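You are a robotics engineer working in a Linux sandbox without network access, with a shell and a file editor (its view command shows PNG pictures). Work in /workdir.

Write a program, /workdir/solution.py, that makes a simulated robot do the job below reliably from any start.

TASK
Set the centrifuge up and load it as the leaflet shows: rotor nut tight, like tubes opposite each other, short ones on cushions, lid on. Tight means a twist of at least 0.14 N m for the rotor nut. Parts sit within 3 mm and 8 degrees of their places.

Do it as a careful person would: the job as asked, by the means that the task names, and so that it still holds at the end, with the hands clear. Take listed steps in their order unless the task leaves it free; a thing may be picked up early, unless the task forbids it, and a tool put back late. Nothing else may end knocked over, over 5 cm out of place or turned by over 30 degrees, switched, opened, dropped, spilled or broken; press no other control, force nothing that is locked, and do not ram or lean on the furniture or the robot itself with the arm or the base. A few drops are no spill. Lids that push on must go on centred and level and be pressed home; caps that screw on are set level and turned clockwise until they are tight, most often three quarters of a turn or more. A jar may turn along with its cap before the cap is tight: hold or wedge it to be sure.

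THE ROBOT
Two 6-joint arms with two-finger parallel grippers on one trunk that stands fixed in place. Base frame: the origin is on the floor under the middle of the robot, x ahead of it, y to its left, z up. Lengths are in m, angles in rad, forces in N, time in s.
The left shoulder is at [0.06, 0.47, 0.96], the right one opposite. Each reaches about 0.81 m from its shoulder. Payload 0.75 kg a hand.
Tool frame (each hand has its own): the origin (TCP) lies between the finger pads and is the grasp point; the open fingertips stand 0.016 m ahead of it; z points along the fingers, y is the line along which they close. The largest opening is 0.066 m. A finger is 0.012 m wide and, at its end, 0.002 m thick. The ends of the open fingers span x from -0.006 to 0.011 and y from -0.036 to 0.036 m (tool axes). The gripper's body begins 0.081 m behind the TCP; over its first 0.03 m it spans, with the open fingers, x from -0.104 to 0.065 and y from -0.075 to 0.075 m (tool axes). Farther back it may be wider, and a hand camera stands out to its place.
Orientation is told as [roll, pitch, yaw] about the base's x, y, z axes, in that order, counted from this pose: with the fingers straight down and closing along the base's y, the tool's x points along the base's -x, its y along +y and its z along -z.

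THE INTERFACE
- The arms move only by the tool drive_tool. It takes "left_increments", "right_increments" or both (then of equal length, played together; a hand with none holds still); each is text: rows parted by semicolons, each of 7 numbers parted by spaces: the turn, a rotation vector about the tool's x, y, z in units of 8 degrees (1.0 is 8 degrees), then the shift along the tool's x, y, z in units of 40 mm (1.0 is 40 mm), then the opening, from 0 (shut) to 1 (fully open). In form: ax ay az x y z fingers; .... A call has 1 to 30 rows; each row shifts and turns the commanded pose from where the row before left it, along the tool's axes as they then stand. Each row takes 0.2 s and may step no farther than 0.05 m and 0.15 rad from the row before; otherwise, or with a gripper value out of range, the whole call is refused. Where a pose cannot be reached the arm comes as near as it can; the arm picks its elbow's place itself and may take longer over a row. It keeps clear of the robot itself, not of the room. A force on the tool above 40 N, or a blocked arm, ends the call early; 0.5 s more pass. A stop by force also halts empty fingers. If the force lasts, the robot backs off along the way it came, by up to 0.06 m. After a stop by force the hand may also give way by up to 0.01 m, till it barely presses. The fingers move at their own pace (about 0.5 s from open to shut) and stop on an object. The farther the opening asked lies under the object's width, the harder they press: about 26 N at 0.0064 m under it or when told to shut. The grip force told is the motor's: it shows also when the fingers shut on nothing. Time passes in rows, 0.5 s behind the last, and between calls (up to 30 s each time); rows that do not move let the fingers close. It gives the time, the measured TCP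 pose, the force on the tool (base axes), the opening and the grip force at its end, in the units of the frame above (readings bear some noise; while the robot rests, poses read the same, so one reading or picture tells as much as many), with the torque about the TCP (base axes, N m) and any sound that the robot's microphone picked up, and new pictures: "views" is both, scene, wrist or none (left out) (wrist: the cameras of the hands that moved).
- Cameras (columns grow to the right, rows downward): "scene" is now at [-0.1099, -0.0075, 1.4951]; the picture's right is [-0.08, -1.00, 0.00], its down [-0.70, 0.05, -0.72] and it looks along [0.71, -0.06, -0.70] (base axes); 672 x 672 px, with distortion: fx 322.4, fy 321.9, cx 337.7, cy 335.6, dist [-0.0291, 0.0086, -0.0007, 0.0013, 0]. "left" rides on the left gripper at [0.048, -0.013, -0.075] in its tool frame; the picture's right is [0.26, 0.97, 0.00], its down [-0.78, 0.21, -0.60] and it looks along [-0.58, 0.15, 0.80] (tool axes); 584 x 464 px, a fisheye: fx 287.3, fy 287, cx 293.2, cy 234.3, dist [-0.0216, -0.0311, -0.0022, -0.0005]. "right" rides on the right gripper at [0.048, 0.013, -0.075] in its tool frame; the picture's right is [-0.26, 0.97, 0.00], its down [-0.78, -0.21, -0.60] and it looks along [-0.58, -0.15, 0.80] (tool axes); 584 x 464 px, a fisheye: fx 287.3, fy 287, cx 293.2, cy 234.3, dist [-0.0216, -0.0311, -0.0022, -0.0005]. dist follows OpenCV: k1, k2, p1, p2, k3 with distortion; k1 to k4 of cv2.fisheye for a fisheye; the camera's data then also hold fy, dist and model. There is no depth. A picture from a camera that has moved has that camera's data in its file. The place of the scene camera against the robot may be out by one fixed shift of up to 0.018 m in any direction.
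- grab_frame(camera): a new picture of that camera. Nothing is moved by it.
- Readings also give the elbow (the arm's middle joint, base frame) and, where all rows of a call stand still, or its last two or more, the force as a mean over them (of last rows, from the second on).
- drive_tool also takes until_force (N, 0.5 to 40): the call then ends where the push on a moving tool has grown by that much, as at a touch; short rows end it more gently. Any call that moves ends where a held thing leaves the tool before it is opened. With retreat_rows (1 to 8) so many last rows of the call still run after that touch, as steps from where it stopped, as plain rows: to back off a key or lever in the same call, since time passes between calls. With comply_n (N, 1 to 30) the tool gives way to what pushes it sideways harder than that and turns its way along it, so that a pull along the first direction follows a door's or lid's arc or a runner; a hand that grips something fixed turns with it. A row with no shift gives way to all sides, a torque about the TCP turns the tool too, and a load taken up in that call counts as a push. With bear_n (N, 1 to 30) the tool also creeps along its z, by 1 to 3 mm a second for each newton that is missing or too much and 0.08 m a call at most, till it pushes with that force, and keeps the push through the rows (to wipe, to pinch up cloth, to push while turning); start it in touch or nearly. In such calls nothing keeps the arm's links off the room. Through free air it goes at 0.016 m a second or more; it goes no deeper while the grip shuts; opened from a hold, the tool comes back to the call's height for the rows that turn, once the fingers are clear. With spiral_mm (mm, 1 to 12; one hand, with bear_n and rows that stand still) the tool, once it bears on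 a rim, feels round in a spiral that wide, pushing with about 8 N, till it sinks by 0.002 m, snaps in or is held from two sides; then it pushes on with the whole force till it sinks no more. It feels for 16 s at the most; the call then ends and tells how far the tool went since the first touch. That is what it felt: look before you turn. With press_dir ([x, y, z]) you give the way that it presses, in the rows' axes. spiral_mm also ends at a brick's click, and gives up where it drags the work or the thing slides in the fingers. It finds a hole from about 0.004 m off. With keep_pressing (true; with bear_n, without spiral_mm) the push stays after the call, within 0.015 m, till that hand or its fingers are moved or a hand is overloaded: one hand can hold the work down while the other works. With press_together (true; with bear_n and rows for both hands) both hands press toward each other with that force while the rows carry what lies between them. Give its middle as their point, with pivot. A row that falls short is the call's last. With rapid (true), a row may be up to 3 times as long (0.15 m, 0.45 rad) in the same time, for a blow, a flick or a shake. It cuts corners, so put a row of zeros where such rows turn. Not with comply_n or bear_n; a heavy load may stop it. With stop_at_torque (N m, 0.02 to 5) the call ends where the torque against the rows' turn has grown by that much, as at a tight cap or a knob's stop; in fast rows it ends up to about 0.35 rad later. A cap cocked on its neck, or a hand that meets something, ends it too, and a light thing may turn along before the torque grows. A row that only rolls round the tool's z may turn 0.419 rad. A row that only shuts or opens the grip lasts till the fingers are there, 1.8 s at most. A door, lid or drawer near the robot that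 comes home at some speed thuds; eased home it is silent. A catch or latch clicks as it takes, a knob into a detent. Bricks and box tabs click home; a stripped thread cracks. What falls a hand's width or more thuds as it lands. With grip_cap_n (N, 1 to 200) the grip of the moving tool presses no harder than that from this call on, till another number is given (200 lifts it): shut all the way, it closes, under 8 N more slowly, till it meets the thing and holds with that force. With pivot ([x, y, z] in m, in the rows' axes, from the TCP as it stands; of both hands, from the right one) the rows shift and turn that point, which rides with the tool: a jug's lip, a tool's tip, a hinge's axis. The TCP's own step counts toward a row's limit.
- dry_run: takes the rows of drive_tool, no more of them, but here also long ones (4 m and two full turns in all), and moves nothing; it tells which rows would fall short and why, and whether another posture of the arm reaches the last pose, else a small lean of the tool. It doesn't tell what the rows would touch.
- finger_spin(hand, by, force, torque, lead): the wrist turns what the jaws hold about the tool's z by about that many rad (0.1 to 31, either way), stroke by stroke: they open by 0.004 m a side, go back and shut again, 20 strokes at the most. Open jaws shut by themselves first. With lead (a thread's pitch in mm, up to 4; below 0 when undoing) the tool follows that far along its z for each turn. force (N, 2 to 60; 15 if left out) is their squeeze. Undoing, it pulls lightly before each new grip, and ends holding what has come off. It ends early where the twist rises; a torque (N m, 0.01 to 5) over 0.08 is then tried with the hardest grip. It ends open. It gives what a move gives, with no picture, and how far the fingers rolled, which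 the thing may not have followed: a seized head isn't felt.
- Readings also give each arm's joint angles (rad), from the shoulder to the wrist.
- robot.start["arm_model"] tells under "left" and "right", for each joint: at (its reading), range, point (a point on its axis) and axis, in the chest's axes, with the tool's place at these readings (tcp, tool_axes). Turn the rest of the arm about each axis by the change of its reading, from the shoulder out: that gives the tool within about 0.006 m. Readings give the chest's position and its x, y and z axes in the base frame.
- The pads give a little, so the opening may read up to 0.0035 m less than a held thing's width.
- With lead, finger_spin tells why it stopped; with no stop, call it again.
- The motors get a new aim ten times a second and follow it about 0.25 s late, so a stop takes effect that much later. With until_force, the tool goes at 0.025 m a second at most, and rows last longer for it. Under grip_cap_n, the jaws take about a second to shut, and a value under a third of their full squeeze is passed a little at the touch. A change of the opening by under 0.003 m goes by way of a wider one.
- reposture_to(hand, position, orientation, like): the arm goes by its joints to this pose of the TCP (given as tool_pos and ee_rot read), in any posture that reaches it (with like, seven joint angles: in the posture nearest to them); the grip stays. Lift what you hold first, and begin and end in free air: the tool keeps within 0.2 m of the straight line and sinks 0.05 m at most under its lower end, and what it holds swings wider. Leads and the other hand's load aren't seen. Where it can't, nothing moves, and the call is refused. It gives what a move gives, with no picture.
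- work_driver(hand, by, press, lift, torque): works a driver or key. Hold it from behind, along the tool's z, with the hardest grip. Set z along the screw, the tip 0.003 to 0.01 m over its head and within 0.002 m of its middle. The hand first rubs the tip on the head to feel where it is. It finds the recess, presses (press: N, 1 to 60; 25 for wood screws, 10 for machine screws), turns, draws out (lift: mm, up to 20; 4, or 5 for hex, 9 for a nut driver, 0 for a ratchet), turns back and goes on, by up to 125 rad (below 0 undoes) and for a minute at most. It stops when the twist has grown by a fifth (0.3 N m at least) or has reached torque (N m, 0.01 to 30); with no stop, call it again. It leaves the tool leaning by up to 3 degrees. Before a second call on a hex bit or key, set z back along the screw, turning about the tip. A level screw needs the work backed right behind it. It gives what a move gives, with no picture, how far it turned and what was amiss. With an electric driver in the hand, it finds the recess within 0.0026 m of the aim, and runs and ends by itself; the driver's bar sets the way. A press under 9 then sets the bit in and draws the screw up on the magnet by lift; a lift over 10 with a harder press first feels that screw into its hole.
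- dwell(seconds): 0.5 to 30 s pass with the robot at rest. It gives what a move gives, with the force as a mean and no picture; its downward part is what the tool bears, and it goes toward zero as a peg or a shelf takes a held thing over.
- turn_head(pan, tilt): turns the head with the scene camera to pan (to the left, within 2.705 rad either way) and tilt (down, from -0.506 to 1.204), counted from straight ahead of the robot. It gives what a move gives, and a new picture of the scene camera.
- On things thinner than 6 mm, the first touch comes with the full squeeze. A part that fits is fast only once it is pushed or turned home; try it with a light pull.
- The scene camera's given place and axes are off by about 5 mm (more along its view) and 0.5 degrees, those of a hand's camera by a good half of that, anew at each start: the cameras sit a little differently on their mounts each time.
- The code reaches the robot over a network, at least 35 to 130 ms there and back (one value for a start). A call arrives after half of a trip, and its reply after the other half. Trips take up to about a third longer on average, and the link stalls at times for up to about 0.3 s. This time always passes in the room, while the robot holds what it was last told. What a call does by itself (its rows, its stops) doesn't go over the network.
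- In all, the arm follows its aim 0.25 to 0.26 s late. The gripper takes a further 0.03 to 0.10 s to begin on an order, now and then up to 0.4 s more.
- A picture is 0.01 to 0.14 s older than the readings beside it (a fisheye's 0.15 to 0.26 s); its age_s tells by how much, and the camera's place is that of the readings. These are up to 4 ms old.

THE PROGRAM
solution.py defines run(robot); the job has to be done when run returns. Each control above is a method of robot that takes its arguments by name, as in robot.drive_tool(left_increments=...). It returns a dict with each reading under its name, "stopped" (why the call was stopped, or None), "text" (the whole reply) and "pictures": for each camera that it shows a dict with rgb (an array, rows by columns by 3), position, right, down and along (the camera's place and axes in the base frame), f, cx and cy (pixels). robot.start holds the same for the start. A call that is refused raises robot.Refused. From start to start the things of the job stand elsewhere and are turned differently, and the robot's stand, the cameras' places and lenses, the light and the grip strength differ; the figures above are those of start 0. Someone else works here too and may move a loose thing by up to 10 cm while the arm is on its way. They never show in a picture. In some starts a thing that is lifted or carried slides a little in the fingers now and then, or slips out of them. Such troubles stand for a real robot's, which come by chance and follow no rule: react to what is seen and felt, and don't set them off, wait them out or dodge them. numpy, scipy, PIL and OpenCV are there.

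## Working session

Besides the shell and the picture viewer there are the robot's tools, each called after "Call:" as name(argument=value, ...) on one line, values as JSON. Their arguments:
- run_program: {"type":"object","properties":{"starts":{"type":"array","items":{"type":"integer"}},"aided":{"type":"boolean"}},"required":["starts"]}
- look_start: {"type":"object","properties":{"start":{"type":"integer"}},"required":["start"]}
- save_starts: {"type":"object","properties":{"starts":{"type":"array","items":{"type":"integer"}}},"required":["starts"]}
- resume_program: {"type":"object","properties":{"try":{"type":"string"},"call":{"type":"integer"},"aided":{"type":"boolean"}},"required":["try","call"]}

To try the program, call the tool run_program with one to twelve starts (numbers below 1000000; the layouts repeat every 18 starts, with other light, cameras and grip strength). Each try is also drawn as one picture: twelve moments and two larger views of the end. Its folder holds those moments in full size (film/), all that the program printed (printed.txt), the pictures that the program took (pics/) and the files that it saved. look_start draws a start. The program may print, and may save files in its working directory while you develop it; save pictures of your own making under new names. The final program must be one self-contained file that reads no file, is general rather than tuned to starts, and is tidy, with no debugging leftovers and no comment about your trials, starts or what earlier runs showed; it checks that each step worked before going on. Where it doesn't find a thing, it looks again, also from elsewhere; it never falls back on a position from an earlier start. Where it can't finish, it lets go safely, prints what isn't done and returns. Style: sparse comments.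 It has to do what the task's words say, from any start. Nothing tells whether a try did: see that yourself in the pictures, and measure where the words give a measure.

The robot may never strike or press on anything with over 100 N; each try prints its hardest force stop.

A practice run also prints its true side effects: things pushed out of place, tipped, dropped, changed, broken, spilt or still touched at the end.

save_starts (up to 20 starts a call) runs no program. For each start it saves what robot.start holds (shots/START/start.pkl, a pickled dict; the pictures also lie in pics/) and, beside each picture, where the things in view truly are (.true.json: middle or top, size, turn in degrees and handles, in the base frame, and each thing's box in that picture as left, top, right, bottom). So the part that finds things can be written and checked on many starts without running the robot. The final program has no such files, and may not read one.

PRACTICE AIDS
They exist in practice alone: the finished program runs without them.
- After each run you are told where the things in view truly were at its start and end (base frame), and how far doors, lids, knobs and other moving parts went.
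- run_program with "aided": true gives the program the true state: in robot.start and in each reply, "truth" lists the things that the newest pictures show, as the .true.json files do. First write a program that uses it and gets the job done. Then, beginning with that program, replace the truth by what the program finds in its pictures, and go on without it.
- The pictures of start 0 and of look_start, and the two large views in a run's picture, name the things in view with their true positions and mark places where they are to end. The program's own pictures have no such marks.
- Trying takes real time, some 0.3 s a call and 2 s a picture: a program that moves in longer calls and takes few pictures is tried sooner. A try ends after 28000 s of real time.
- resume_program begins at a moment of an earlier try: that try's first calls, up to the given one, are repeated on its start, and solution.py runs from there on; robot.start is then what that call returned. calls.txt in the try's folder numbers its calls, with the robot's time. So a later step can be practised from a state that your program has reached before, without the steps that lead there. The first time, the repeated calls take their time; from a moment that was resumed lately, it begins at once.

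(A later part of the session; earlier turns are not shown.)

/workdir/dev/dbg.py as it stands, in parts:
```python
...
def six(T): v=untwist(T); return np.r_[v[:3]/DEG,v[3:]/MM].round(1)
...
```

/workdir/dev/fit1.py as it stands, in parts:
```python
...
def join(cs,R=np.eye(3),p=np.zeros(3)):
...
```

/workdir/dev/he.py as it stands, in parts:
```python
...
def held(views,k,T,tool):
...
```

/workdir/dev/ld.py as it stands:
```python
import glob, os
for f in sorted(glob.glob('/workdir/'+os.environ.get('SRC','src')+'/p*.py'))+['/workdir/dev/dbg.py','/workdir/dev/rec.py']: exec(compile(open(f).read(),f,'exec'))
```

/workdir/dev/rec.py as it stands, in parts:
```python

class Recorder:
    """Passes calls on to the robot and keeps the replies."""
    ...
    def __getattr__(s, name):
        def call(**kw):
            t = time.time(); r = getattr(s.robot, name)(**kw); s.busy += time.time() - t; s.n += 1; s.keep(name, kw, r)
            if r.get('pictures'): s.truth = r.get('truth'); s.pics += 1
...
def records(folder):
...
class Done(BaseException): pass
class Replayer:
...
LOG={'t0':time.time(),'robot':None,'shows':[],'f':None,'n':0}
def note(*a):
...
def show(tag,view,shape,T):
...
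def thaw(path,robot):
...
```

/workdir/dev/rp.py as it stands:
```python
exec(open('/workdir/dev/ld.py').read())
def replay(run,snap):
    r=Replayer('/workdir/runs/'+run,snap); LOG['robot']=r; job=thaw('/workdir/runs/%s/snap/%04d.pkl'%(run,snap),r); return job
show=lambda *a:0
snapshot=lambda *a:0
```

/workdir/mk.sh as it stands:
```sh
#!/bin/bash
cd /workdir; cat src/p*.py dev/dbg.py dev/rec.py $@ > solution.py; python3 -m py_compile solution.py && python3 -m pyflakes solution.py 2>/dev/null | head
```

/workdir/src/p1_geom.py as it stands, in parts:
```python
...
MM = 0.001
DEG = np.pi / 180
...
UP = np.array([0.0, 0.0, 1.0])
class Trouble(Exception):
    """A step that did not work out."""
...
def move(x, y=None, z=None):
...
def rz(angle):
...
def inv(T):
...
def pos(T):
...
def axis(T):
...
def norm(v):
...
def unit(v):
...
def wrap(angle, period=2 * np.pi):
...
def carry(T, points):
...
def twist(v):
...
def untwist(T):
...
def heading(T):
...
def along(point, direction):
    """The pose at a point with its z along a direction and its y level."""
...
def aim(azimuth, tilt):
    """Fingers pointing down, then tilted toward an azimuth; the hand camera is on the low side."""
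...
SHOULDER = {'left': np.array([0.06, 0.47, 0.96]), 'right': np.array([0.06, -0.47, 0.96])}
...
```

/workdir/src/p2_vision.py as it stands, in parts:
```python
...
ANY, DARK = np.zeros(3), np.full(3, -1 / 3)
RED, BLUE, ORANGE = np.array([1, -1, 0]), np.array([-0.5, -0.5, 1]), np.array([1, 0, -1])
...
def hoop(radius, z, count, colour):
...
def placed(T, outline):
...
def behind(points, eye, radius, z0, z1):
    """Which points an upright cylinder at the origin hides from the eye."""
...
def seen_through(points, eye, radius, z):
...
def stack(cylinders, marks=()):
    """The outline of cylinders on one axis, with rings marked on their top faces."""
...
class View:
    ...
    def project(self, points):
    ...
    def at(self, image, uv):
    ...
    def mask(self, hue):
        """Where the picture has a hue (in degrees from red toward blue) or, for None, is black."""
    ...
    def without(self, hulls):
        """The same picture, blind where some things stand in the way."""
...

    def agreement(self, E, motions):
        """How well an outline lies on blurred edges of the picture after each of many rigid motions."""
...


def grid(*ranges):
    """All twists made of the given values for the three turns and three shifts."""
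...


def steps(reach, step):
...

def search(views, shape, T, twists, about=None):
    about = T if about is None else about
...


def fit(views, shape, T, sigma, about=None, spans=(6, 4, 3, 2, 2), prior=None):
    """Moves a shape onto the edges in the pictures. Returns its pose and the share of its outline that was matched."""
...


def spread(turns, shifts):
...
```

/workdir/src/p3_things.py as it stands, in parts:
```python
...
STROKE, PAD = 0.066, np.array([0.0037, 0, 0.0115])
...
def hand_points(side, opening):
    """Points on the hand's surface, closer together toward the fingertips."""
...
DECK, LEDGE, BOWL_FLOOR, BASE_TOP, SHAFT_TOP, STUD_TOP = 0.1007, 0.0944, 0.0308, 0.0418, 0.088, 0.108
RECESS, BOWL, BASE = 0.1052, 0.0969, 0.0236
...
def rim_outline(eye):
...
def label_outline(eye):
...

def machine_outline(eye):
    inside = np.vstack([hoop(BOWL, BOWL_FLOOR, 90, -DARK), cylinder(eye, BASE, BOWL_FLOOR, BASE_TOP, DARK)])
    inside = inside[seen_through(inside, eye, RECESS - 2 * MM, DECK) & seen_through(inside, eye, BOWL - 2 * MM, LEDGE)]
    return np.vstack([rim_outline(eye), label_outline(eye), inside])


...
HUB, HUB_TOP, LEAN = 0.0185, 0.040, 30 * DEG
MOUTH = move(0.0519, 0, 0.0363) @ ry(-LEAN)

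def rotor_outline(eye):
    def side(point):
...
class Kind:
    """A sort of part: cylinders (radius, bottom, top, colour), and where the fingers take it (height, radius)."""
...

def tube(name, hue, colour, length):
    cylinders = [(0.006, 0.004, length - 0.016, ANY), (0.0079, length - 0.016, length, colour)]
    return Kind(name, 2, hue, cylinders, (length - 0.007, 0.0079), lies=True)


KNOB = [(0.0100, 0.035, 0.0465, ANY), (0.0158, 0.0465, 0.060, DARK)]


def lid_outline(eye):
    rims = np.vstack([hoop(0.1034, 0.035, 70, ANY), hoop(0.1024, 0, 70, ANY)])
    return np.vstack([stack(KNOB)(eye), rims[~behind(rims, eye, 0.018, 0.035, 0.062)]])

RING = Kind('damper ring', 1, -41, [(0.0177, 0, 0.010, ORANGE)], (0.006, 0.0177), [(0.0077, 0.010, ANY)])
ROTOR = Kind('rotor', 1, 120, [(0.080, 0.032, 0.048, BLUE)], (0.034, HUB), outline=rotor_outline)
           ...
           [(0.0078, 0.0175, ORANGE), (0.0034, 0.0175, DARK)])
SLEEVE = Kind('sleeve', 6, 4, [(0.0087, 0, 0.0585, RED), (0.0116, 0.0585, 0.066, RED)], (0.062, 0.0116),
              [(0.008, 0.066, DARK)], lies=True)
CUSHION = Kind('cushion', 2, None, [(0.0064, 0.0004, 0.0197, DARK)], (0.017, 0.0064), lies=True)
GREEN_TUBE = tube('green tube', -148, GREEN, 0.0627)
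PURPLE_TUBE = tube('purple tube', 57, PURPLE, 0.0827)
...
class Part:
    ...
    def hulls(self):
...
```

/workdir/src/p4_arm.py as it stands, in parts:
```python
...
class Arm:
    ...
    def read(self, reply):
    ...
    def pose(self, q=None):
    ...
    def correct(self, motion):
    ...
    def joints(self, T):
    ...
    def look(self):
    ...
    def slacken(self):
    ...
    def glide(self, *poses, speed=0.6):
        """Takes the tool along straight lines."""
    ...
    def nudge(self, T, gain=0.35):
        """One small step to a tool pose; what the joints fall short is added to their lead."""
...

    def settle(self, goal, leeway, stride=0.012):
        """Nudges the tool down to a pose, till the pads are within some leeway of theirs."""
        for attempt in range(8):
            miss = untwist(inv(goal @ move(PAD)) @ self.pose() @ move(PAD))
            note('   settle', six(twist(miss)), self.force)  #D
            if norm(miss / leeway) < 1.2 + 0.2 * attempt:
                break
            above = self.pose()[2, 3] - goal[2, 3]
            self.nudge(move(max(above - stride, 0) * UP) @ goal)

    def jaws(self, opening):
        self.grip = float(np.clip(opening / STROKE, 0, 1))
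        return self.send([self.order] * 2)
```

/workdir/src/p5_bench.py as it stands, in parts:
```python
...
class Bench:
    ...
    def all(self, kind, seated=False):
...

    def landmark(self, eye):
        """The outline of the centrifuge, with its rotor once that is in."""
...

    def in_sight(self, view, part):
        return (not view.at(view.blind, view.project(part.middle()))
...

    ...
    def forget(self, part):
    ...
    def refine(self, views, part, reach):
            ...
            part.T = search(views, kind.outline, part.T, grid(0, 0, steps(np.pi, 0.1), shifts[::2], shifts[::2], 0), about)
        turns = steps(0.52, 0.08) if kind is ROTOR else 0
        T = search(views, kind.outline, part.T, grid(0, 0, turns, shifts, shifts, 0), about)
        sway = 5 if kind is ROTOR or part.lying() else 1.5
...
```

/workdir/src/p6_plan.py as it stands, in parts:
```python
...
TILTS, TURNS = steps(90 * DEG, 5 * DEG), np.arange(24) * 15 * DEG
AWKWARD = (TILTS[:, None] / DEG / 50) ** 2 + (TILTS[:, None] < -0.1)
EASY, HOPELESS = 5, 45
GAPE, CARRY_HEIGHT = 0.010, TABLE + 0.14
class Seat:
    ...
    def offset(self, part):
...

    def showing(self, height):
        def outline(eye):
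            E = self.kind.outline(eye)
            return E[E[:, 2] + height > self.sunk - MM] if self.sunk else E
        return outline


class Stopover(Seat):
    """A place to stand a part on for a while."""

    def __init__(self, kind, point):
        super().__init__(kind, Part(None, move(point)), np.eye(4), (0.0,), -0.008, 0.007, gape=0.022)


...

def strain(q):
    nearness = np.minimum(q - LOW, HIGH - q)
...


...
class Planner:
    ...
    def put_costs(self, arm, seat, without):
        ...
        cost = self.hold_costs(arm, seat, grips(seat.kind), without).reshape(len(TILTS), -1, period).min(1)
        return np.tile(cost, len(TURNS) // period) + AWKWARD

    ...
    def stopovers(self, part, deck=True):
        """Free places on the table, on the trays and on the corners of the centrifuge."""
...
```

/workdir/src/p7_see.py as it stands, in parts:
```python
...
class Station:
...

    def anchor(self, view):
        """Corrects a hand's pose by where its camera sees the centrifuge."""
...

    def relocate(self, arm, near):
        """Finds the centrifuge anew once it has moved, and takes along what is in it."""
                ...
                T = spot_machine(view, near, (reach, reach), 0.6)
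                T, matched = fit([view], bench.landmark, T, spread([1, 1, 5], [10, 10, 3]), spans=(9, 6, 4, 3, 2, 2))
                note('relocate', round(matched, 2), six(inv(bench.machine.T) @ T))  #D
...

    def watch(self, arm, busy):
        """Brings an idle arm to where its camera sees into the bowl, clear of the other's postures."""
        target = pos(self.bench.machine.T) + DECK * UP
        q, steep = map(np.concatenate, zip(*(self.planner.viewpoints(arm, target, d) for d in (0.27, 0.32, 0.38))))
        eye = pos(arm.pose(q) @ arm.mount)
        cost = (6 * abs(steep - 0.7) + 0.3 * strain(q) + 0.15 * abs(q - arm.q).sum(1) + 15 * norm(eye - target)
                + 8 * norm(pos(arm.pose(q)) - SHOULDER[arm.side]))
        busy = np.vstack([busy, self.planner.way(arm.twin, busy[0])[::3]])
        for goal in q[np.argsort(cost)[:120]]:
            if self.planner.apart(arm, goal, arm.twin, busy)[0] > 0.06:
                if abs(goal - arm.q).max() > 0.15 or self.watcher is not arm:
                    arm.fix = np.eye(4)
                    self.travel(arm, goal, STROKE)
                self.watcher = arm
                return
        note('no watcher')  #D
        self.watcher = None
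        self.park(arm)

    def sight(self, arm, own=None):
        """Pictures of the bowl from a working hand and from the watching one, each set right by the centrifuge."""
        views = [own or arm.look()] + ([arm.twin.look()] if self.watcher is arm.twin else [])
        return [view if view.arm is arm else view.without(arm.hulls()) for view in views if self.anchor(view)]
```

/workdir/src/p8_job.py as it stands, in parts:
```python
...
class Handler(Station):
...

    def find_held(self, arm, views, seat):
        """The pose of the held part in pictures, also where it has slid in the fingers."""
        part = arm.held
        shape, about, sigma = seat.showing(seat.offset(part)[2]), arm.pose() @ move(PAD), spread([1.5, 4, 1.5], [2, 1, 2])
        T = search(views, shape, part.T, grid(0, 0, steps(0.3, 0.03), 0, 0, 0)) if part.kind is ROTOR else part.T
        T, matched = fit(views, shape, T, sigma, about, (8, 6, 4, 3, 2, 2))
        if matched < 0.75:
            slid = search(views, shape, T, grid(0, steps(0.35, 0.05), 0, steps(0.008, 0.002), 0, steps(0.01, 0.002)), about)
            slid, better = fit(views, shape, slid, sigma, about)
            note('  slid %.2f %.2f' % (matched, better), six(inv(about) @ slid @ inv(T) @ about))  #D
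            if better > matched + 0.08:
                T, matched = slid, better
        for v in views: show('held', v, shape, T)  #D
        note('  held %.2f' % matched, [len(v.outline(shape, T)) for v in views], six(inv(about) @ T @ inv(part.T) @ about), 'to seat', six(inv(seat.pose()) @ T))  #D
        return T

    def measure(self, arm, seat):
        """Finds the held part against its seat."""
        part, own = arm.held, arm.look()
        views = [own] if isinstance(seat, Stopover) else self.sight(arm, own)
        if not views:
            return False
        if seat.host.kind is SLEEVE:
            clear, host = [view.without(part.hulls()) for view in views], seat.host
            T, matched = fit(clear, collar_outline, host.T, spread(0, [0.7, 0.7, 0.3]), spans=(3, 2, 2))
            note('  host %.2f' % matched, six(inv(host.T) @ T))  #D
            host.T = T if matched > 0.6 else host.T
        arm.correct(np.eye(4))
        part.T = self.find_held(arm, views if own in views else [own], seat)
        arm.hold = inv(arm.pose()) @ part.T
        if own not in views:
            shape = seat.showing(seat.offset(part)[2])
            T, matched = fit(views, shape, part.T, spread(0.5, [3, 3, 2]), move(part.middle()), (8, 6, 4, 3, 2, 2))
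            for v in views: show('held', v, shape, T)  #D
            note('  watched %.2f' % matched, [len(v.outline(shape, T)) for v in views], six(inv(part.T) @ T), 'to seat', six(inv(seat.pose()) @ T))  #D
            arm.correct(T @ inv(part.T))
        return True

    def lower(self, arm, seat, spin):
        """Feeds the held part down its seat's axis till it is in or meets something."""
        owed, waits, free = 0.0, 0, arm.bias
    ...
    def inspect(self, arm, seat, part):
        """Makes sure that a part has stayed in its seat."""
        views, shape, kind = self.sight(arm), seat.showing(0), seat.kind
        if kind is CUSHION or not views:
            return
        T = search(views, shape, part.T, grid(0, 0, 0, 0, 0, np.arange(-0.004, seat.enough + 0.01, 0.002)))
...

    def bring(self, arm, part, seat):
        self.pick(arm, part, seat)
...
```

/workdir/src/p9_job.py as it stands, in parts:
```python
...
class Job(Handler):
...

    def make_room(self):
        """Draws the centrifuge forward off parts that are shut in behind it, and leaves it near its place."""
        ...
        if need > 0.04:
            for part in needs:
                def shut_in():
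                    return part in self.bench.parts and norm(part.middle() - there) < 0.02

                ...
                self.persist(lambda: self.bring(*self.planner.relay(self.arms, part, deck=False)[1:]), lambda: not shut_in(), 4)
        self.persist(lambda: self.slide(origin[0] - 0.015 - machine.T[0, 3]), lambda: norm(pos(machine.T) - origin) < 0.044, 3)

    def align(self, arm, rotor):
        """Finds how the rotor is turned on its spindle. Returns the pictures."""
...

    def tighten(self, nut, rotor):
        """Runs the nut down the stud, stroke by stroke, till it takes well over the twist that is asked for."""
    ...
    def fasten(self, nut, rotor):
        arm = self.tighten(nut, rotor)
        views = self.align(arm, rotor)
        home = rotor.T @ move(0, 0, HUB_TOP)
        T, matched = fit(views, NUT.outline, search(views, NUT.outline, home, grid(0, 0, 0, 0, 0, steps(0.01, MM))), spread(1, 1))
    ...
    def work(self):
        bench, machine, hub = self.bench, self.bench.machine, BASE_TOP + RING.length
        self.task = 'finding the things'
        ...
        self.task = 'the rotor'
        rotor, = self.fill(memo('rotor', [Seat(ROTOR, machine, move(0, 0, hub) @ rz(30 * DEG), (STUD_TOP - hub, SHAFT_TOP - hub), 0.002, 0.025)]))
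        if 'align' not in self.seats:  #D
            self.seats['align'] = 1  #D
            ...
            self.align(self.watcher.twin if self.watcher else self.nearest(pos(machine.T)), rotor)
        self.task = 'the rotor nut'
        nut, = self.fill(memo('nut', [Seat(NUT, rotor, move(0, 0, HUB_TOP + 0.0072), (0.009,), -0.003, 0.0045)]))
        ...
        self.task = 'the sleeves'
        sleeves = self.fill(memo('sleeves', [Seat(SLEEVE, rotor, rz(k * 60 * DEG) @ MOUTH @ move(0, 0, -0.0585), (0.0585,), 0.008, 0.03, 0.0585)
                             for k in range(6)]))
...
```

View /workdir/v/a.png

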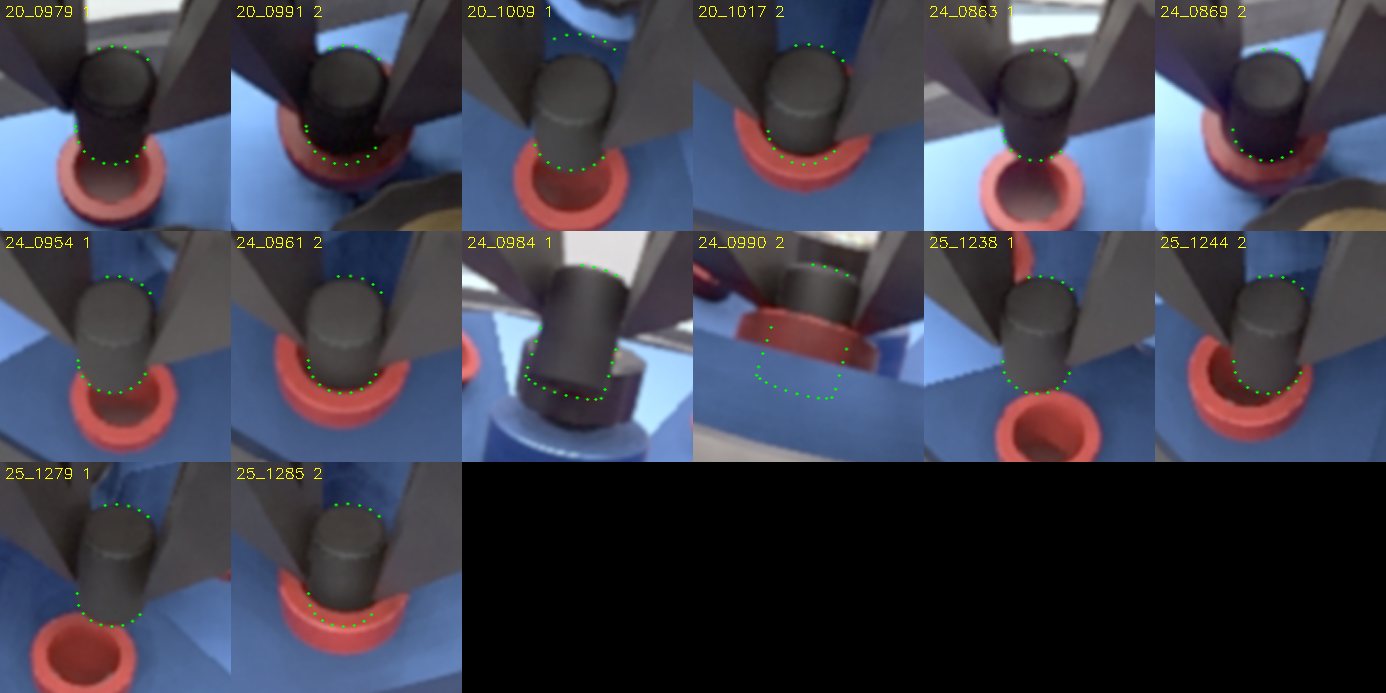

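```bash
cd /workdir; python3 - <<'E'
import re
def sub(f,a,b,n=1):
    s=open('src/'+f).read(); assert s.count(a)>=1,(f,a); open('src/'+f,'w').write(s.replace(a,b) if n==0 else s.replace(a,b,n))
def between(f,a,b,new):
    s=open('src/'+f).read(); i=s.index(a); j=s.index(b,i) if b else len(s); open('src/'+f,'w').write(s[:i]+new+s[j:])

between('p2_vision.py','    def agreement(','def grid(','''    def agreement(self, E, motions, by_length):
        """How well an outline lies on blurred edges of the picture after each of many rigid motions.

        By length, each pixel of the outline gains on an edge and loses off one."""
        if self.slopes is None:
            log = cv2.GaussianBlur(np.log(self.rgb + 14), (0, 0), 2.0 if self.fisheye else 1.2)
            self.slopes = np.stack(np.gradient(log, axis=(1, 0)), 2) * (self.blind == 0)[..., None, None]
        points = carry(motions, E[:, :3])
        uv = self.project(points)
        run = self.project(points + 1e-4 * (carry(motions, E[:, 3:6]) - pos(motions)[:, None])) - uv
        slope, t = self.at(self.slopes, uv), unit(run)
        fall = slope[..., 0, :] * t[..., 1:] - slope[..., 1, :] * t[..., :1]
        fall = np.where(E[:, 6:].any(1), (fall * E[:, 6:]).sum(-1), abs(fall).mean(-1) * (1 if by_length else 0.6))
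        if by_length:
            return ((0.08 * np.tanh(fall / 0.08) - 0.02) * norm(run) / 0.3).sum(1)
        return np.clip(fall, -0.04, 0.06).sum(1)


''')
between('p2_vision.py','def search(','def fit(','''def search(views, shape, T, twists, about=None, sigma=None):
    """The best of many poses round a given one; with sigma, far ones must earn their distance."""
    about = T if about is None else about
    if not views:
        return T
    motions = about @ twists @ inv(about)
    outlines = [view.outline(shape, T) for view in views]
    stride = 1 + sum(map(len, outlines)) // 130 if len(motions) > 2000 and sigma is None else 1
    score = np.concatenate([sum(view.agreement(E[::stride], motions[i:i + 1000], sigma is not None) for view, E in zip(views, outlines))
                            for i in range(0, len(motions), 1000)])
    if sigma is not None:
        score -= 0.07 * ((untwist(twists) / sigma) ** 2).sum(1)
    return motions[score.argmax()] @ T


''')
between('p3_things.py','def tube(','KNOB =','''def tube(name, hue, colour, length):
    glass, cap, tip = (0.0063, 0.002, length - 0.016, ANY), (0.0079, length - 0.016, length, colour), 0.0058

    def outline(eye):
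        E, ball = stack([glass, cap])(eye), placed(along(tip * UP, eye - tip * UP), hoop(tip, 0, 24, ANY))
        return np.vstack([E[E[:, 2] > 0.008], ball[(ball[:, 2] < tip + 0.1 * MM) & ~behind(ball, eye, *cap[:3])]])

    return Kind(name, 2, hue, [glass, cap], (length - 0.007, 0.0079), outline=outline, lies=True)


''')
between('p3_things.py','SLEEVE = Kind(','GREEN_TUBE =','''SLEEVE = Kind('sleeve', 6, 4, [(0.0092, 0.0018, 0.0573, RED), (0.0115, 0.0573, 0.066, RED)], (0.062, 0.0115),
              [(0.0082, 0.066, DARK)], lies=True)
CUSHION = Kind('cushion', 2, None, [(0.0065, 0.0007, 0.0197, DARK)], (0.017, 0.0065), lies=True)
''')
sub('p3_things.py','''def machine_outline(eye):
''','''def deck_outline(eye):
    return np.vstack([rim_outline(eye), label_outline(eye)])


def machine_outline(eye):
''')
sub('p3_things.py','np.vstack([rim_outline(eye), label_outline(eye), inside])','np.vstack([deck_outline(eye), inside])')
sub('p3_things.py','MOUTH = move(','ROTOR_FOOT, ROTOR_TURN = BASE_TOP + 0.010, 30 * DEG\nMOUTH = move(')

between('p4_arm.py','    def settle(','    def jaws(','''    def settle(self, goal, leeway, stride=0.012):
        """Nudges the tool down to a pose, till the pads are within some leeway of theirs or get no nearer."""
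        away = [np.inf] * 2
        for attempt in range(8):
            miss = untwist(inv(goal @ move(PAD)) @ self.pose() @ move(PAD))
            note('   settle', six(twist(miss)), self.force)  #D
            away.append(norm(miss[3:]))
            if norm(miss / leeway) < 1.2 + 0.2 * attempt:
                break
            if away[-1] > max(0.8 * away[-3], 3 * MM):
                return self.slacken()
            above = self.pose()[2, 3] - goal[2, 3]
            self.nudge(move(max(above - stride, 0) * UP) @ goal)

''')

between('p5_bench.py','    def landmark(','    def in_sight(','''    def casing(self, eye):
        """What shows of the centrifuge itself."""
        return deck_outline(eye) if self.all(ROTOR, True) else machine_outline(eye)

    def rotor_showing(self, eye):
        E, T = rotor_outline(eye), inv(self.machine.T) @ self.all(ROTOR, True)[0].T
        return E[seen_through(placed(T, E), carry(T, eye), RECESS - 2 * MM, DECK)]

    def landmark(self, eye):
        """The outline that the seats are found by: the centrifuge's, then that of its rim and its rotor."""
        for rotor in self.all(ROTOR, True):
            T = inv(self.machine.T) @ rotor.T
            return np.vstack([rim_outline(eye), placed(T, self.rotor_showing(carry(inv(T), eye)))])
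        return machine_outline(eye)

    def rotor_turn(self):
        return heading(inv(self.machine.T) @ self.all(ROTOR, True)[0].T)

    def turn_rotor(self, by):
        """The rotor turns freely on the spindle and takes its load along."""
        M, rotor = self.machine.T, self.all(ROTOR, True)[0]
        rotor.T = M @ move(0, 0, ROTOR_FOOT) @ rz(self.rotor_turn() + by)
        for part in (p for p in self.parts if p.seated and p.kind.lies):
            part.T = M @ rz(by) @ inv(M) @ part.T

''')
sub('p5_bench.py','''        turns = steps(0.52, 0.08) if kind is ROTOR else 0
''','''        elif kind is not ROTOR and axis(part.T)[2] > np.cos(8 * DEG):
            part.T = about @ move(-kind.middle)
        turns = steps(0.52, 0.08) if kind is ROTOR else 0
''')

sub('p6_plan.py','''AWKWARD = (TILTS[:, None] / DEG / 50) ** 2 + (TILTS[:, None] < -0.1)
''','')
between('p6_plan.py','    def showing(','class Stopover','''    def showing(self, height):
        def outline(eye):
            E = self.kind.outline(eye)
            E[:, 6:] *= self.kind is not CUSHION
            return E[E[:, 2] + height > self.sunk - MM] if self.sunk else E
        return outline


''')
sub('p6_plan.py',"(0.0,), -0.008, 0.007, gape=0.022)","(0.0,), -0.007, 0.006, gape=0.022)")
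sub('p6_plan.py','''def strain(q):''','''def awkward(kind):
    """A cost for each tilt of the grip: the hand's camera should see a slim part a little from the side."""
    tilts = TILTS[:, None] / DEG - 22 * kind.lies
    return np.minimum((tilts / 45) ** 2, 2.9) + (tilts < -6 - 6 * kind.lies)


def strain(q):''')
sub('p6_plan.py',"len(TURNS) // period) + AWKWARD","len(TURNS) // period) + awkward(seat.kind)")
sub('p6_plan.py',"AWKWARD","awkward(part.kind)",0)

between('p7_see.py','    def anchor(','    def relocate(','''    def anchor(self, view, shape):
        """Corrects a hand's pose by where its camera sees the centrifuge."""
        arm, M, clear = view.arm, self.bench.machine.T, self.uncluttered(view)
        T, matched = fit([clear], shape, M, spread(0.7, 3), view.T, (9, 6, 4, 3, 2, 2))
        if matched < 0.7:
            turns = steps(0.045, 0.015)
            T = search([clear], shape, M, grid(turns, turns, turns[1::2], 0, 0, steps(0.008, 0.008)), view.T)
            T, matched = fit([clear], shape, T, spread(1, 4), view.T, prior=M)
        note('  anchor', shape.__name__[:4], arm.side, round(matched, 2), len(clear.outline(shape, T)), six(inv(view.T) @ T @ inv(M) @ view.T))  #D
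        if shape.__name__ == 'landmark': show('anchor', clear, shape, T)  #D
        if matched < 0.55 or len(clear.outline(shape, T)) < 40:
            return False
        arm.correct(M @ inv(T))
        view.T = M @ inv(T) @ view.T
        return True

    def track(self, rotor, views):
        """Finds how the rotor is turned on its spindle."""
        bench, shifts = self.bench, steps(2 * MM, 2 * MM)
        for view in views:
            self.anchor(view, bench.casing)
        clear = [self.uncluttered(view) for view in views]
        T = search(clear, bench.rotor_showing, rotor.T, grid(0, 0, steps(30 * DEG, DEG), shifts, shifts, 0), sigma=spread(6, 2))
        T, matched = fit(clear, bench.rotor_showing, T, spread([0.5, 0.5, 5], 1.5), spans=(4, 3, 2, 2))
        note('  track %.2f' % matched, [len(v.outline(bench.rotor_showing, T)) for v in clear], six(inv(rotor.T) @ T), '%.1f' % (bench.rotor_turn() / DEG))  #D
        bench.turn_rotor(heading(inv(rotor.T) @ T) if matched > 0.4 else 0)

''')
sub('p7_see.py',"fit([view], bench.landmark, T, spread([1, 1, 5]","fit([view], bench.casing, T, spread([1, 1, 5]")
between('p7_see.py','    def watch(',None,'''    def watch(self, arm, busy):
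        """Brings an idle arm to where its camera sees the other hand's work from the side, clear of its postures."""
        target, across = pos(self.bench.machine.T) + DECK * UP, arm.twin.pose(busy[-1])[:3, 1]
        q, steep = map(np.concatenate, zip(*(self.planner.viewpoints(arm, target, d) for d in (0.27, 0.32, 0.38, 0.45))))
        line_of_sight = target - pos(arm.pose(q) @ arm.mount)
        cost = (6 * abs(steep - 0.7) + 0.3 * strain(q) + 0.15 * abs(q - arm.q).sum(1) + 15 * norm(line_of_sight)
                + 8 * norm(pos(arm.pose(q)) - SHOULDER[arm.side]) - 3 * np.minimum(abs(unit(line_of_sight) @ across), 0.5))
        q = q[np.argsort(cost)]
        busy = np.vstack([busy, self.planner.way(arm.twin, busy[0])[::3]])
        for goal in (goal for goal in q if self.planner.apart(arm, goal, arm.twin, busy)[0] > 0.055):
            if abs(goal - arm.q).max() > 0.15 or self.watcher is not arm:
                arm.fix = np.eye(4)
                self.travel(arm, goal, STROKE)
            self.watcher = arm
            return
        note('no watcher')  #D
        self.watcher = None
        self.park(arm)

    def sight(self, arm, own=None):
        """Pictures of the bowl from a working hand and from the watching one, each set right by the centrifuge."""
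        views = [own or arm.look()] + ([arm.twin.look()] if self.watcher is arm.twin else [])
        for rotor in self.bench.all(ROTOR, True):
            self.track(rotor, views)
        return [view if view.arm is arm else view.without(arm.hulls()) for view in views if self.anchor(view, self.bench.landmark)]
''')

between('p8_job.py','    def find_held(','    def bring(','''    def find_held(self, arm, views, seat):
        """The pose of the held part in pictures, also where it has slid or swung in the fingers."""
        part = arm.held
        shape, about, sigma = seat.showing(seat.offset(part)[2]), arm.pose() @ move(PAD), spread([1.5, 4, 1.5], [2, 1, 2])
        if part.kind.lies:
            T, lean = part.T, steps(0.05, 0.0125)
            for twists in (grid(0, steps(0.3, 0.025), 0, steps(7 * MM, MM), 0, steps(9 * MM, 1.5 * MM)),
                           grid(lean, 0, lean, 0, steps(MM, 0.5 * MM), 0),
                           grid(0, steps(0.15, 0.0125), 0, steps(3 * MM, 0.5 * MM), 0, steps(4 * MM, MM))):
                T = search(views, shape, T, twists, about, 1.2 * sigma)
            T, matched = fit(views, shape, T, 1.2 * sigma, about, (3, 2, 2, 2), part.T)
        else:
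            T = search(views, shape, part.T, grid(0, 0, steps(0.3, 0.03), 0, 0, 0)) if part.kind is ROTOR else part.T
            T, matched = fit(views, shape, T, sigma, about, (8, 6, 4, 3, 2, 2))
            if matched < 0.75:
                slid = search(views, shape, T, grid(0, steps(0.35, 0.05), 0, steps(0.008, 0.002), 0, steps(0.01, 0.002)), about)
                slid, better = fit(views, shape, slid, sigma, about)
                note('  slid %.2f %.2f' % (matched, better), six(inv(about) @ slid @ inv(T) @ about))  #D
                T = slid if better > matched + 0.08 else T
        for v in views: show('held', v, shape, T)  #D
        note('  held %.2f' % matched, [len(v.outline(shape, T)) for v in views], six(inv(about) @ T @ inv(part.T) @ about), 'to seat', six(inv(seat.pose()) @ T))  #D
        return T

    def measure(self, arm, seat, earlier=None):
        """Finds the held part against its seat. An earlier picture shows the same hold before another background."""
        part, own = arm.held, arm.look()
        views = [own] if isinstance(seat, Stopover) else self.sight(arm, own)
        if not views:
            return False
        arm.correct(np.eye(4))
        if earlier:
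            earlier.T = own.T
        if earlier or not part.kind.lies:
            part.T = self.find_held(arm, (views if own in views else [own]) + ([earlier] if earlier else []), seat)
            arm.hold = inv(arm.pose()) @ part.T
        if own not in views:
            shape = seat.showing(seat.offset(part)[2])
            T, matched = fit(views, shape, part.T, spread(0.5, [3, 3, 2]), move(part.middle()), (8, 6, 4, 3, 2, 2))
            for v in views: show('held', v, shape, T)  #D
            note('  watched %.2f' % matched, [len(v.outline(shape, T)) for v in views], six(inv(part.T) @ T), 'to seat', six(inv(seat.pose()) @ T))  #D
            arm.correct(T @ inv(part.T))
        if seat.host.kind is SLEEVE:
            clear, host = [view.without(part.hulls()) for view in views], seat.host
            T, matched = fit(clear, collar_outline, host.T, spread(0, [0.7, 0.7, 0.3]), spans=(4, 3, 2, 2))
            note('  host %.2f' % matched, six(inv(host.T) @ T))  #D
            show('host', clear[0], collar_outline, T)  #D
            host.T = T if matched > 0.55 else host.T
        return True

    def lower(self, arm, seat, spin, aside):
        """Feeds the held part down its seat's axis in even steps. Returns whether it went all the way."""
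        owed, free = 0.0, arm.bias
        for _ in range(50):
            *off, height = seat.offset(arm.held)
            note('   lower', six(inv(seat.pose() @ spin) @ arm.held.T)[:2], (seat.offset(arm.held) / MM).round(1), arm.force, round(owed / MM))  #D
            free = arm.bias if owed < MM else free
            if height < seat.release + MM or owed > (2 * MM if isinstance(seat, Stopover) and height < 3 * MM else 6 * MM):
                break
            to_rim = min((height - rim for rim in seat.rims if height > rim), default=None)
            if to_rim is None:
                step, off = 10 * MM if height < seat.rims[-1] - 6 * MM else 5 * MM, 0.5 * np.array(off)
            else:
                step, off = 5 * MM if to_rim < 4.5 * MM else (to_rim - 2.5 * MM) / np.ceil((to_rim - 2.5 * MM) / 0.007), aside
            step = min(step, height - seat.release + MM)
            if arm.nudge(seat.pose() @ move(*off, height - step) @ spin @ inv(arm.hold)):
                break
            owed = max(0, owed + 0.7 * step - height + seat.offset(arm.held)[2])
        arm.bias = free
        return seat.offset(arm.held)[2] < seat.release + MM

    def poise(self, arm, seat):
        """Holds the part over its seat, measured. Returns its turn about the seat's axis."""
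        for _ in range(3):
            cost, spin = self.planner.spin(arm, seat)
            if cost > HOPELESS:
                break
            ready, home = (seat.pose(height) @ spin @ inv(arm.hold) for height in (seat.rims[0] + 0.022, seat.release))
            above = move(0, 0, max(0.02, CARRY_HEIGHT - carry(ready @ arm.hold, np.vstack(seat.kind.hulls))[:, 2].min())) @ ready
            note('place', seat.kind.name, round(cost, 1), arm.joints(ready).round(2))  #D
            if not isinstance(seat, Stopover):
                self.watch(arm.twin, arm.joints(np.array([above, ready, home])))
            self.travel(arm, arm.joints(above))
            earlier = arm.look() if seat.kind.lies else None
            arm.glide(ready)
            found = self.measure(arm, seat, earlier)
            if found and axis(arm.held.T) @ axis(seat.pose()) > np.cos(10 * DEG):
                return spin
            self.lift(arm)
            if not found:
                self.relocate(arm.twin, self.bench.machine.T)
        raise Trouble('the %s could not be held over its place' % seat.kind.name)

    def insert(self, arm, seat):
        for attempt in range(6):
            spin = self.poise(arm, seat)
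            aside = 1.2 * MM * (attempt > 1) * np.array([np.cos(attempt * 90 * DEG), np.sin(attempt * 90 * DEG)])
            if not self.lower(arm, seat, spin, aside) or not seat.kind.lies:
                arm.slacken()
                self.measure(arm, seat)
            x, y, height = seat.offset(arm.held)
            if height < seat.enough and (np.hypot(x, y) < 4.5 * MM or isinstance(seat, Stopover)):
                return spin
            note('blocked', attempt)  #D
            self.lift(arm, max(seat.rims[0] + 0.012 - height, 0.008) * axis(seat.pose()))
        raise Trouble('the %s would not go in' % seat.kind.name)

    def place(self, arm, seat):
        bench, part = self.bench, arm.held
        spin = self.insert(arm, seat)
        if seat.sunk > 0.02 and seat.kind is not CUSHION and abs(bench.rotor_turn() - ROTOR_TURN) > 3 * DEG:
            height = seat.offset(part)[2]
            note('turn back %.1f' % (bench.rotor_turn() / DEG))  #D
            for _ in range(2):
                bench.turn_rotor(np.clip(ROTOR_TURN - bench.rotor_turn(), -3 * DEG, 3 * DEG))
                arm.nudge(seat.pose(height) @ spin @ inv(arm.hold))
        arm.slacken()
        part.T, arm.held = seat.pose() @ spin, None
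        arm.jaws(2 * seat.kind.grip_radius + seat.gape)
        self.lift(arm, 0.02 * axis(seat.pose()))
        if not isinstance(seat, Stopover):
            self.inspect(arm, seat, part)
            part.seated, seat.part = True, part

    def inspect(self, arm, seat, part):
        """Makes sure that a part has stayed in its seat."""
        spin, shape, kind = inv(seat.pose()) @ part.T, seat.showing(0), seat.kind
        views = self.sight(arm)
        part.T = seat.pose() @ spin
        if not views:
            return
        if kind is CUSHION:
            collar = views[0].project(carry(seat.host.T, hoop(0.0098, SLEEVE.length, 36, ANY)[:, :3]))
            note('  collar %.2f' % views[0].at(views[0].mask(None), collar).mean())  #D
            show('after', views[0], collar_outline, seat.host.T)  #D
            if views[0].at(views[0].mask(None), collar).mean() > 0.2:
                part.T = seat.pose(seat.enough) @ spin
                raise Trouble('the cushion has not gone down its sleeve')
            return
        T = search(views, shape, part.T, grid(0, 0, 0, 0, 0, np.arange(-0.004, seat.enough + 0.01, 0.002)))
        T, matched = fit(views, shape, T, spread(1, 1), move(part.middle()))
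        x, y, z = carry(inv(part.T) @ T, [0, 0, kind.length]) - [0, 0, kind.length]
        for v in views: show('after', v, shape, T)  #D
        note('  after %.2f' % matched, [len(v.outline(shape, T)) for v in views], six(inv(seat.pose()) @ T), np.array([x, y, z]) / MM)  #D
        if matched < 0.3:
            self.bench.forget(part)
            raise Trouble('the %s is not in its place' % kind.name)
        part.T = move(carry(T, [0, 0, kind.length]) - carry(part.T, [0, 0, kind.length])) @ part.T
        if np.hypot(x, y) > 4.5 * MM or z > min(seat.enough, 4 * MM):
            part.T = T
            raise Trouble('the %s does not sit right' % kind.name)

    def lay_down(self, arm, point):
        """Lets the held part go just over a free place, however it hangs in the fingers."""
        part, (turn, tilt) = arm.held, np.array(list(itertools.product(TURNS, steps(0.6, 0.3)))).T
        R = aim(turn, tilt)
        low = carry(R, np.vstack([carry(arm.hold, np.vstack(part.kind.hulls)), hand_points(arm.side, STROKE)]))[..., 2].min(1)
        middle = carry(R @ arm.hold, [[0, 0, part.kind.length / 2]])[:, 0]
        T = move(point - middle * [1, 1, 0] + (2 * MM - low)[:, None] * UP) @ R
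        T = T[self.planner.cost(arm, [T], arm.opening + GAPE, [part], 100 * (middle[:, 2] - low)).argmin()]
        self.travel(arm, arm.joints(move(0, 0, 0.14) @ T))
        arm.glide(move(0, 0, 0.015) @ T)
        arm.settle(T, spread(3, 1.5), 0.006)
        arm.held = None
        self.bench.forget(part)
        arm.jaws(arm.opening + 2 * GAPE)
        self.lift(arm)

    def recover(self):
        """Gets the hands up and empty after something has gone wrong."""
        for arm in self.arms:
            if arm.held and arm.opening < arm.held.kind.grip_radius:
                self.bench.forget(arm.held)
                arm.held = None
            if not arm.held and arm.pose()[2, 3] < CARRY_HEIGHT:
                arm.jaws(arm.opening + GAPE)
                self.lift(arm)
        for arm in (a for a in self.arms if a.held):
            self.lift(arm)
            places = self.planner.stopovers(arm.held, False) or [Stopover(arm.held.kind, arm.source)]
            place = min(places, key=lambda place: min(self.planner.spin(arm, place)[0], HOPELESS) + norm(pos(place.pose()) - SHOULDER[arm.side]))
            try:
                self.place(arm, place)
            except Trouble:
                if not arm.held or arm.opening < arm.held.kind.grip_radius:
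                    raise
                self.lay_down(arm, pos(place.pose()))

''')

between('p9_job.py','    def align(','    def tighten(','')
sub('p9_job.py','''        arm = self.tighten(nut, rotor)
        views = self.align(arm, rotor)
''','''        views = self.sight(self.tighten(nut, rotor))
''')
between('p9_job.py',"        if 'align' not in","        self.task = 'the rotor nut'","")
sub('p9_job.py',"bench, machine, hub = self.bench, self.bench.machine, BASE_TOP + RING.length","bench, machine, hub = self.bench, self.bench.machine, ROTOR_FOOT")
sub('p9_job.py',"move(0, 0, hub) @ rz(30 * DEG)","move(0, 0, hub) @ rz(ROTOR_TURN)")
sub('p9_job.py',"MOUTH @ move(0, 0, -0.0585), (0.0585,), 0.008, 0.03, 0.0585)","MOUTH @ move(0, 0, -0.058), (0.058,), 0.008, 0.03, 0.058)")
between('p9_job.py',"            for part in needs:","        self.persist(lambda: self.slide(",'''            for part in needs:
                self.clear_away(part)
''')
sub('p9_job.py','''    def make_room(''','''    def clear_away(self, part):
        def step():
            cost, *best = self.planner.relay(self.arms, part, deck=False)
            if cost > HOPELESS:
                raise Trouble('no hand can get at the %s' % part.kind.name)
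            self.bring(*best)

        there = part.middle()
        self.persist(step, lambda: part not in self.bench.parts or norm(part.middle() - there) > 0.02, 4)

    def make_room(''')
s=open('dev/rec.py').read()
s=s.replace("            t = time.time(); r = getattr","            if time.time() - s.t0 > LIMIT: raise Done('time')\n            t = time.time(); r = getattr").replace("class Recorder:","LIMIT = 4200\nclass Recorder:")
open('dev/rec.py','w').write(s)
E
./mk.sh; grep -n "AWKWARD\|agreement(\|self.anchor(" src/*.py | cut -c1-140
```

```text
src/p2_vision.py:194:    def agreement(self, E, motions, by_length):
src/p2_vision.py:232:    score = np.concatenate([sum(view.agreement(E[::stride], motions[i:i + 1000], sigma is not None) for view, E in zip(
src/p7_see.py:229:            self.anchor(view, bench.casing)
src/p7_see.py:277:        return [view if view.arm is arm else view.without(arm.hulls()) for view in views if self.anchor(view, self.bench.l
```

```bash
cd /workdir; python3 - <<'E'
def sub(f,a,b):
    s=open('src/'+f).read(); assert s.count(a)==1,(f,a); open('src/'+f,'w').write(s.replace(a,b))
sub('p8_job.py',"part.T, arm.held = seat.pose() @ spin, None","part.T, arm.held = seat.pose(), None")
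sub('p8_job.py','''        spin, shape, kind = inv(seat.pose()) @ part.T, seat.showing(0), seat.kind
        views = self.sight(arm)
        part.T = seat.pose() @ spin
''','''        views, shape, kind = self.sight(arm), seat.showing(0), seat.kind
        part.T = seat.pose()
''')
sub('p8_job.py',"part.T = seat.pose(seat.enough) @ spin","part.T = seat.pose(seat.enough)")
sub('p8_job.py',"if seat.sunk > 0.02 and","if seat.sunk and")
sub('p8_job.py','''            if not self.lower(arm, seat, spin, aside) or not seat.kind.lies:
''','''            if not (self.lower(arm, seat, spin, aside) and seat.kind.lies or isinstance(seat, Stopover)):
''')
E
cat > dev/tk.py <<'E'
exec(open('/workdir/dev/rp.py').read())
run=sys.argv[1]; R=records('/workdir/runs/'+run); snaps=sorted(int(f[-8:-4]) for f in glob.glob('/workdir/runs/%s/snap/*.pkl'%run))
msgs=[]; note=lambda *a:msgs.append(' '.join(map(str,a))); out=[]
for l in open('/workdir/runs/%s/log.txt'%run):
    w=l.split()
    if w[2:3]==['held'] and int(w[0])>snaps[5] and len(out)<int(sys.argv[2]):
        n=int(w[0]); n=n-1 if R[n-1][0]=='grab_frame' else n
        r=Replayer.__new__(Replayer); r.log=R; r.n=n-1; r.Refused=KeyError; LOG['robot']=r
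        job=thaw('/workdir/runs/%s/snap/%04d.pkl'%(run,max(s for s in snaps if s<n)),r); job.arms[0].twin,job.arms[1].twin=job.arms[::-1]
        rd=[x[2] for x in R[:n] if 'clock' in x[2]][-1]
        for a in job.arms: a.read(rd); a.fix=np.eye(4)
        arm=[a for a in job.arms if a.side==R[n][1]['camera']][0]; job.watcher=None; msgs.clear()
        tr=[t for x in R[:n+1] for t in x[2].get('truth') or [] if t['name']=='rotor'][-1]; b=job.bench; y0=b.rotor_turn()
        t0=time.time(); v=job.sight(arm); t0=time.time()-t0
        out.append((n,wrap(heading(b.all(ROTOR,True)[0].T)/DEG-tr['yaw']+30,60),(b.rotor_turn()-y0)/DEG,len(v),t0,[m.split()[1 if 'track' in m else 3] for m in msgs]))
print('\n'.join('%d err %.1f turned %.1f ok %d %.1fs %s'%o for o in out[::3])); e=np.array([o[1] for o in out]); print(np.median(e),np.percentile(abs(e-np.median(e)),[50,90,100]))
E
python3 dev/tk.py 029_start24 60; python3 dev/tk.py 029_start25 100 | tail -12
```

```text
323 err 29.5 turned 2.0 ok 1 0.5s ['0.91', '0.68', '0.72']
353 err 29.8 turned 1.3 ok 1 0.3s ['1.0', '0.73', '0.75']
381 err 29.9 turned 1.4 ok 1 0.5s ['0.89', '0.74', '0.76']
415 err -30.0 turned -1.5 ok 1 0.4s ['0.87', '0.79', '0.81']
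435 err 29.9 turned -3.6 ok 1 0.4s ['0.86', '0.72', '0.75']
463 err -29.9 turned -6.4 ok 1 0.4s ['0.92', '0.75', '0.84']
474 err -23.5 turned 0.0 ok 0 0.4s ['0.0', '0.00', '0.0']
520 err -29.4 turned -6.0 ok 1 0.4s ['1.0', '0.61', '0.76']
548 err 29.3 turned -6.2 ok 1 0.4s ['0.99', '0.82', '0.88']
588 err -29.9 turned -5.4 ok 1 0.4s ['0.92', '0.75', '0.83']
640 err 29.3 turned -4.3 ok 1 0.4s ['0.99', '0.87', '0.91']
792 err 29.6 turned 0.1 ok 1 0.4s ['0.99', '0.68', '0.79']
813 err 29.8 turned 1.3 ok 1 0.4s ['0.78', '0.82', '0.74']
829 err 29.7 turned 0.1 ok 1 0.4s ['0.95', '0.70', '0.81']
869 err -29.1 turned 0.4 ok 1 0.4s ['1.0', '0.86', '0.79']
879 err 29.9 turned 0.4 ok 1 0.4s ['1.0', '0.85', '0.96']
895 err 29.3 turned -0.2 ok 1 0.4s ['1.0', '0.88', '0.96']
917 err 29.8 turned -0.8 ok 1 0.3s ['1.0', '0.84', '0.82']
930 err -29.5 turned 0.0 ok 0 0.4s ['0.0', '0.00', '0.0']
984 err 29.4 turned 0.8 ok 1 0.3s ['0.89', '0.88', '0.85']
29.313811226412255 [ 0.45 59.09 59.31]
906 err 29.1 turned 0.0 ok 0 0.4s ['0.7', '0.00', '0.95']
950 err 30.0 turned 0.9 ok 1 0.5s ['1.0', '0.73', '0.86']
980 err -29.7 turned 1.2 ok 1 0.4s ['0.75', '0.93', '0.82']
1005 err -29.8 turned -0.9 ok 1 0.4s ['0.98', '0.78', '0.82']
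1043 err -29.8 turned 5.1 ok 1 0.4s ['0.93', '0.82', '0.9']
1064 err -29.3 turned 1.5 ok 1 0.4s ['0.98', '0.86', '0.93']
1089 err 29.9 turned 1.7 ok 1 0.4s ['0.91', '0.85', '0.82']
1104 err -29.9 turned 2.9 ok 1 0.5s ['0.95', '0.86', '0.88']
1130 err -28.9 turned 0.0 ok 0 0.5s ['0.0', '0.00', '0.0']
1171 err -29.4 turned -0.5 ok 1 0.5s ['0.83', '0.90', '0.85']
1205 err -29.7 turned 0.1 ok 1 0.4s ['0.94', '0.82', '0.86']
-29.339818980114657 [ 0.44 59.2  59.33]
```

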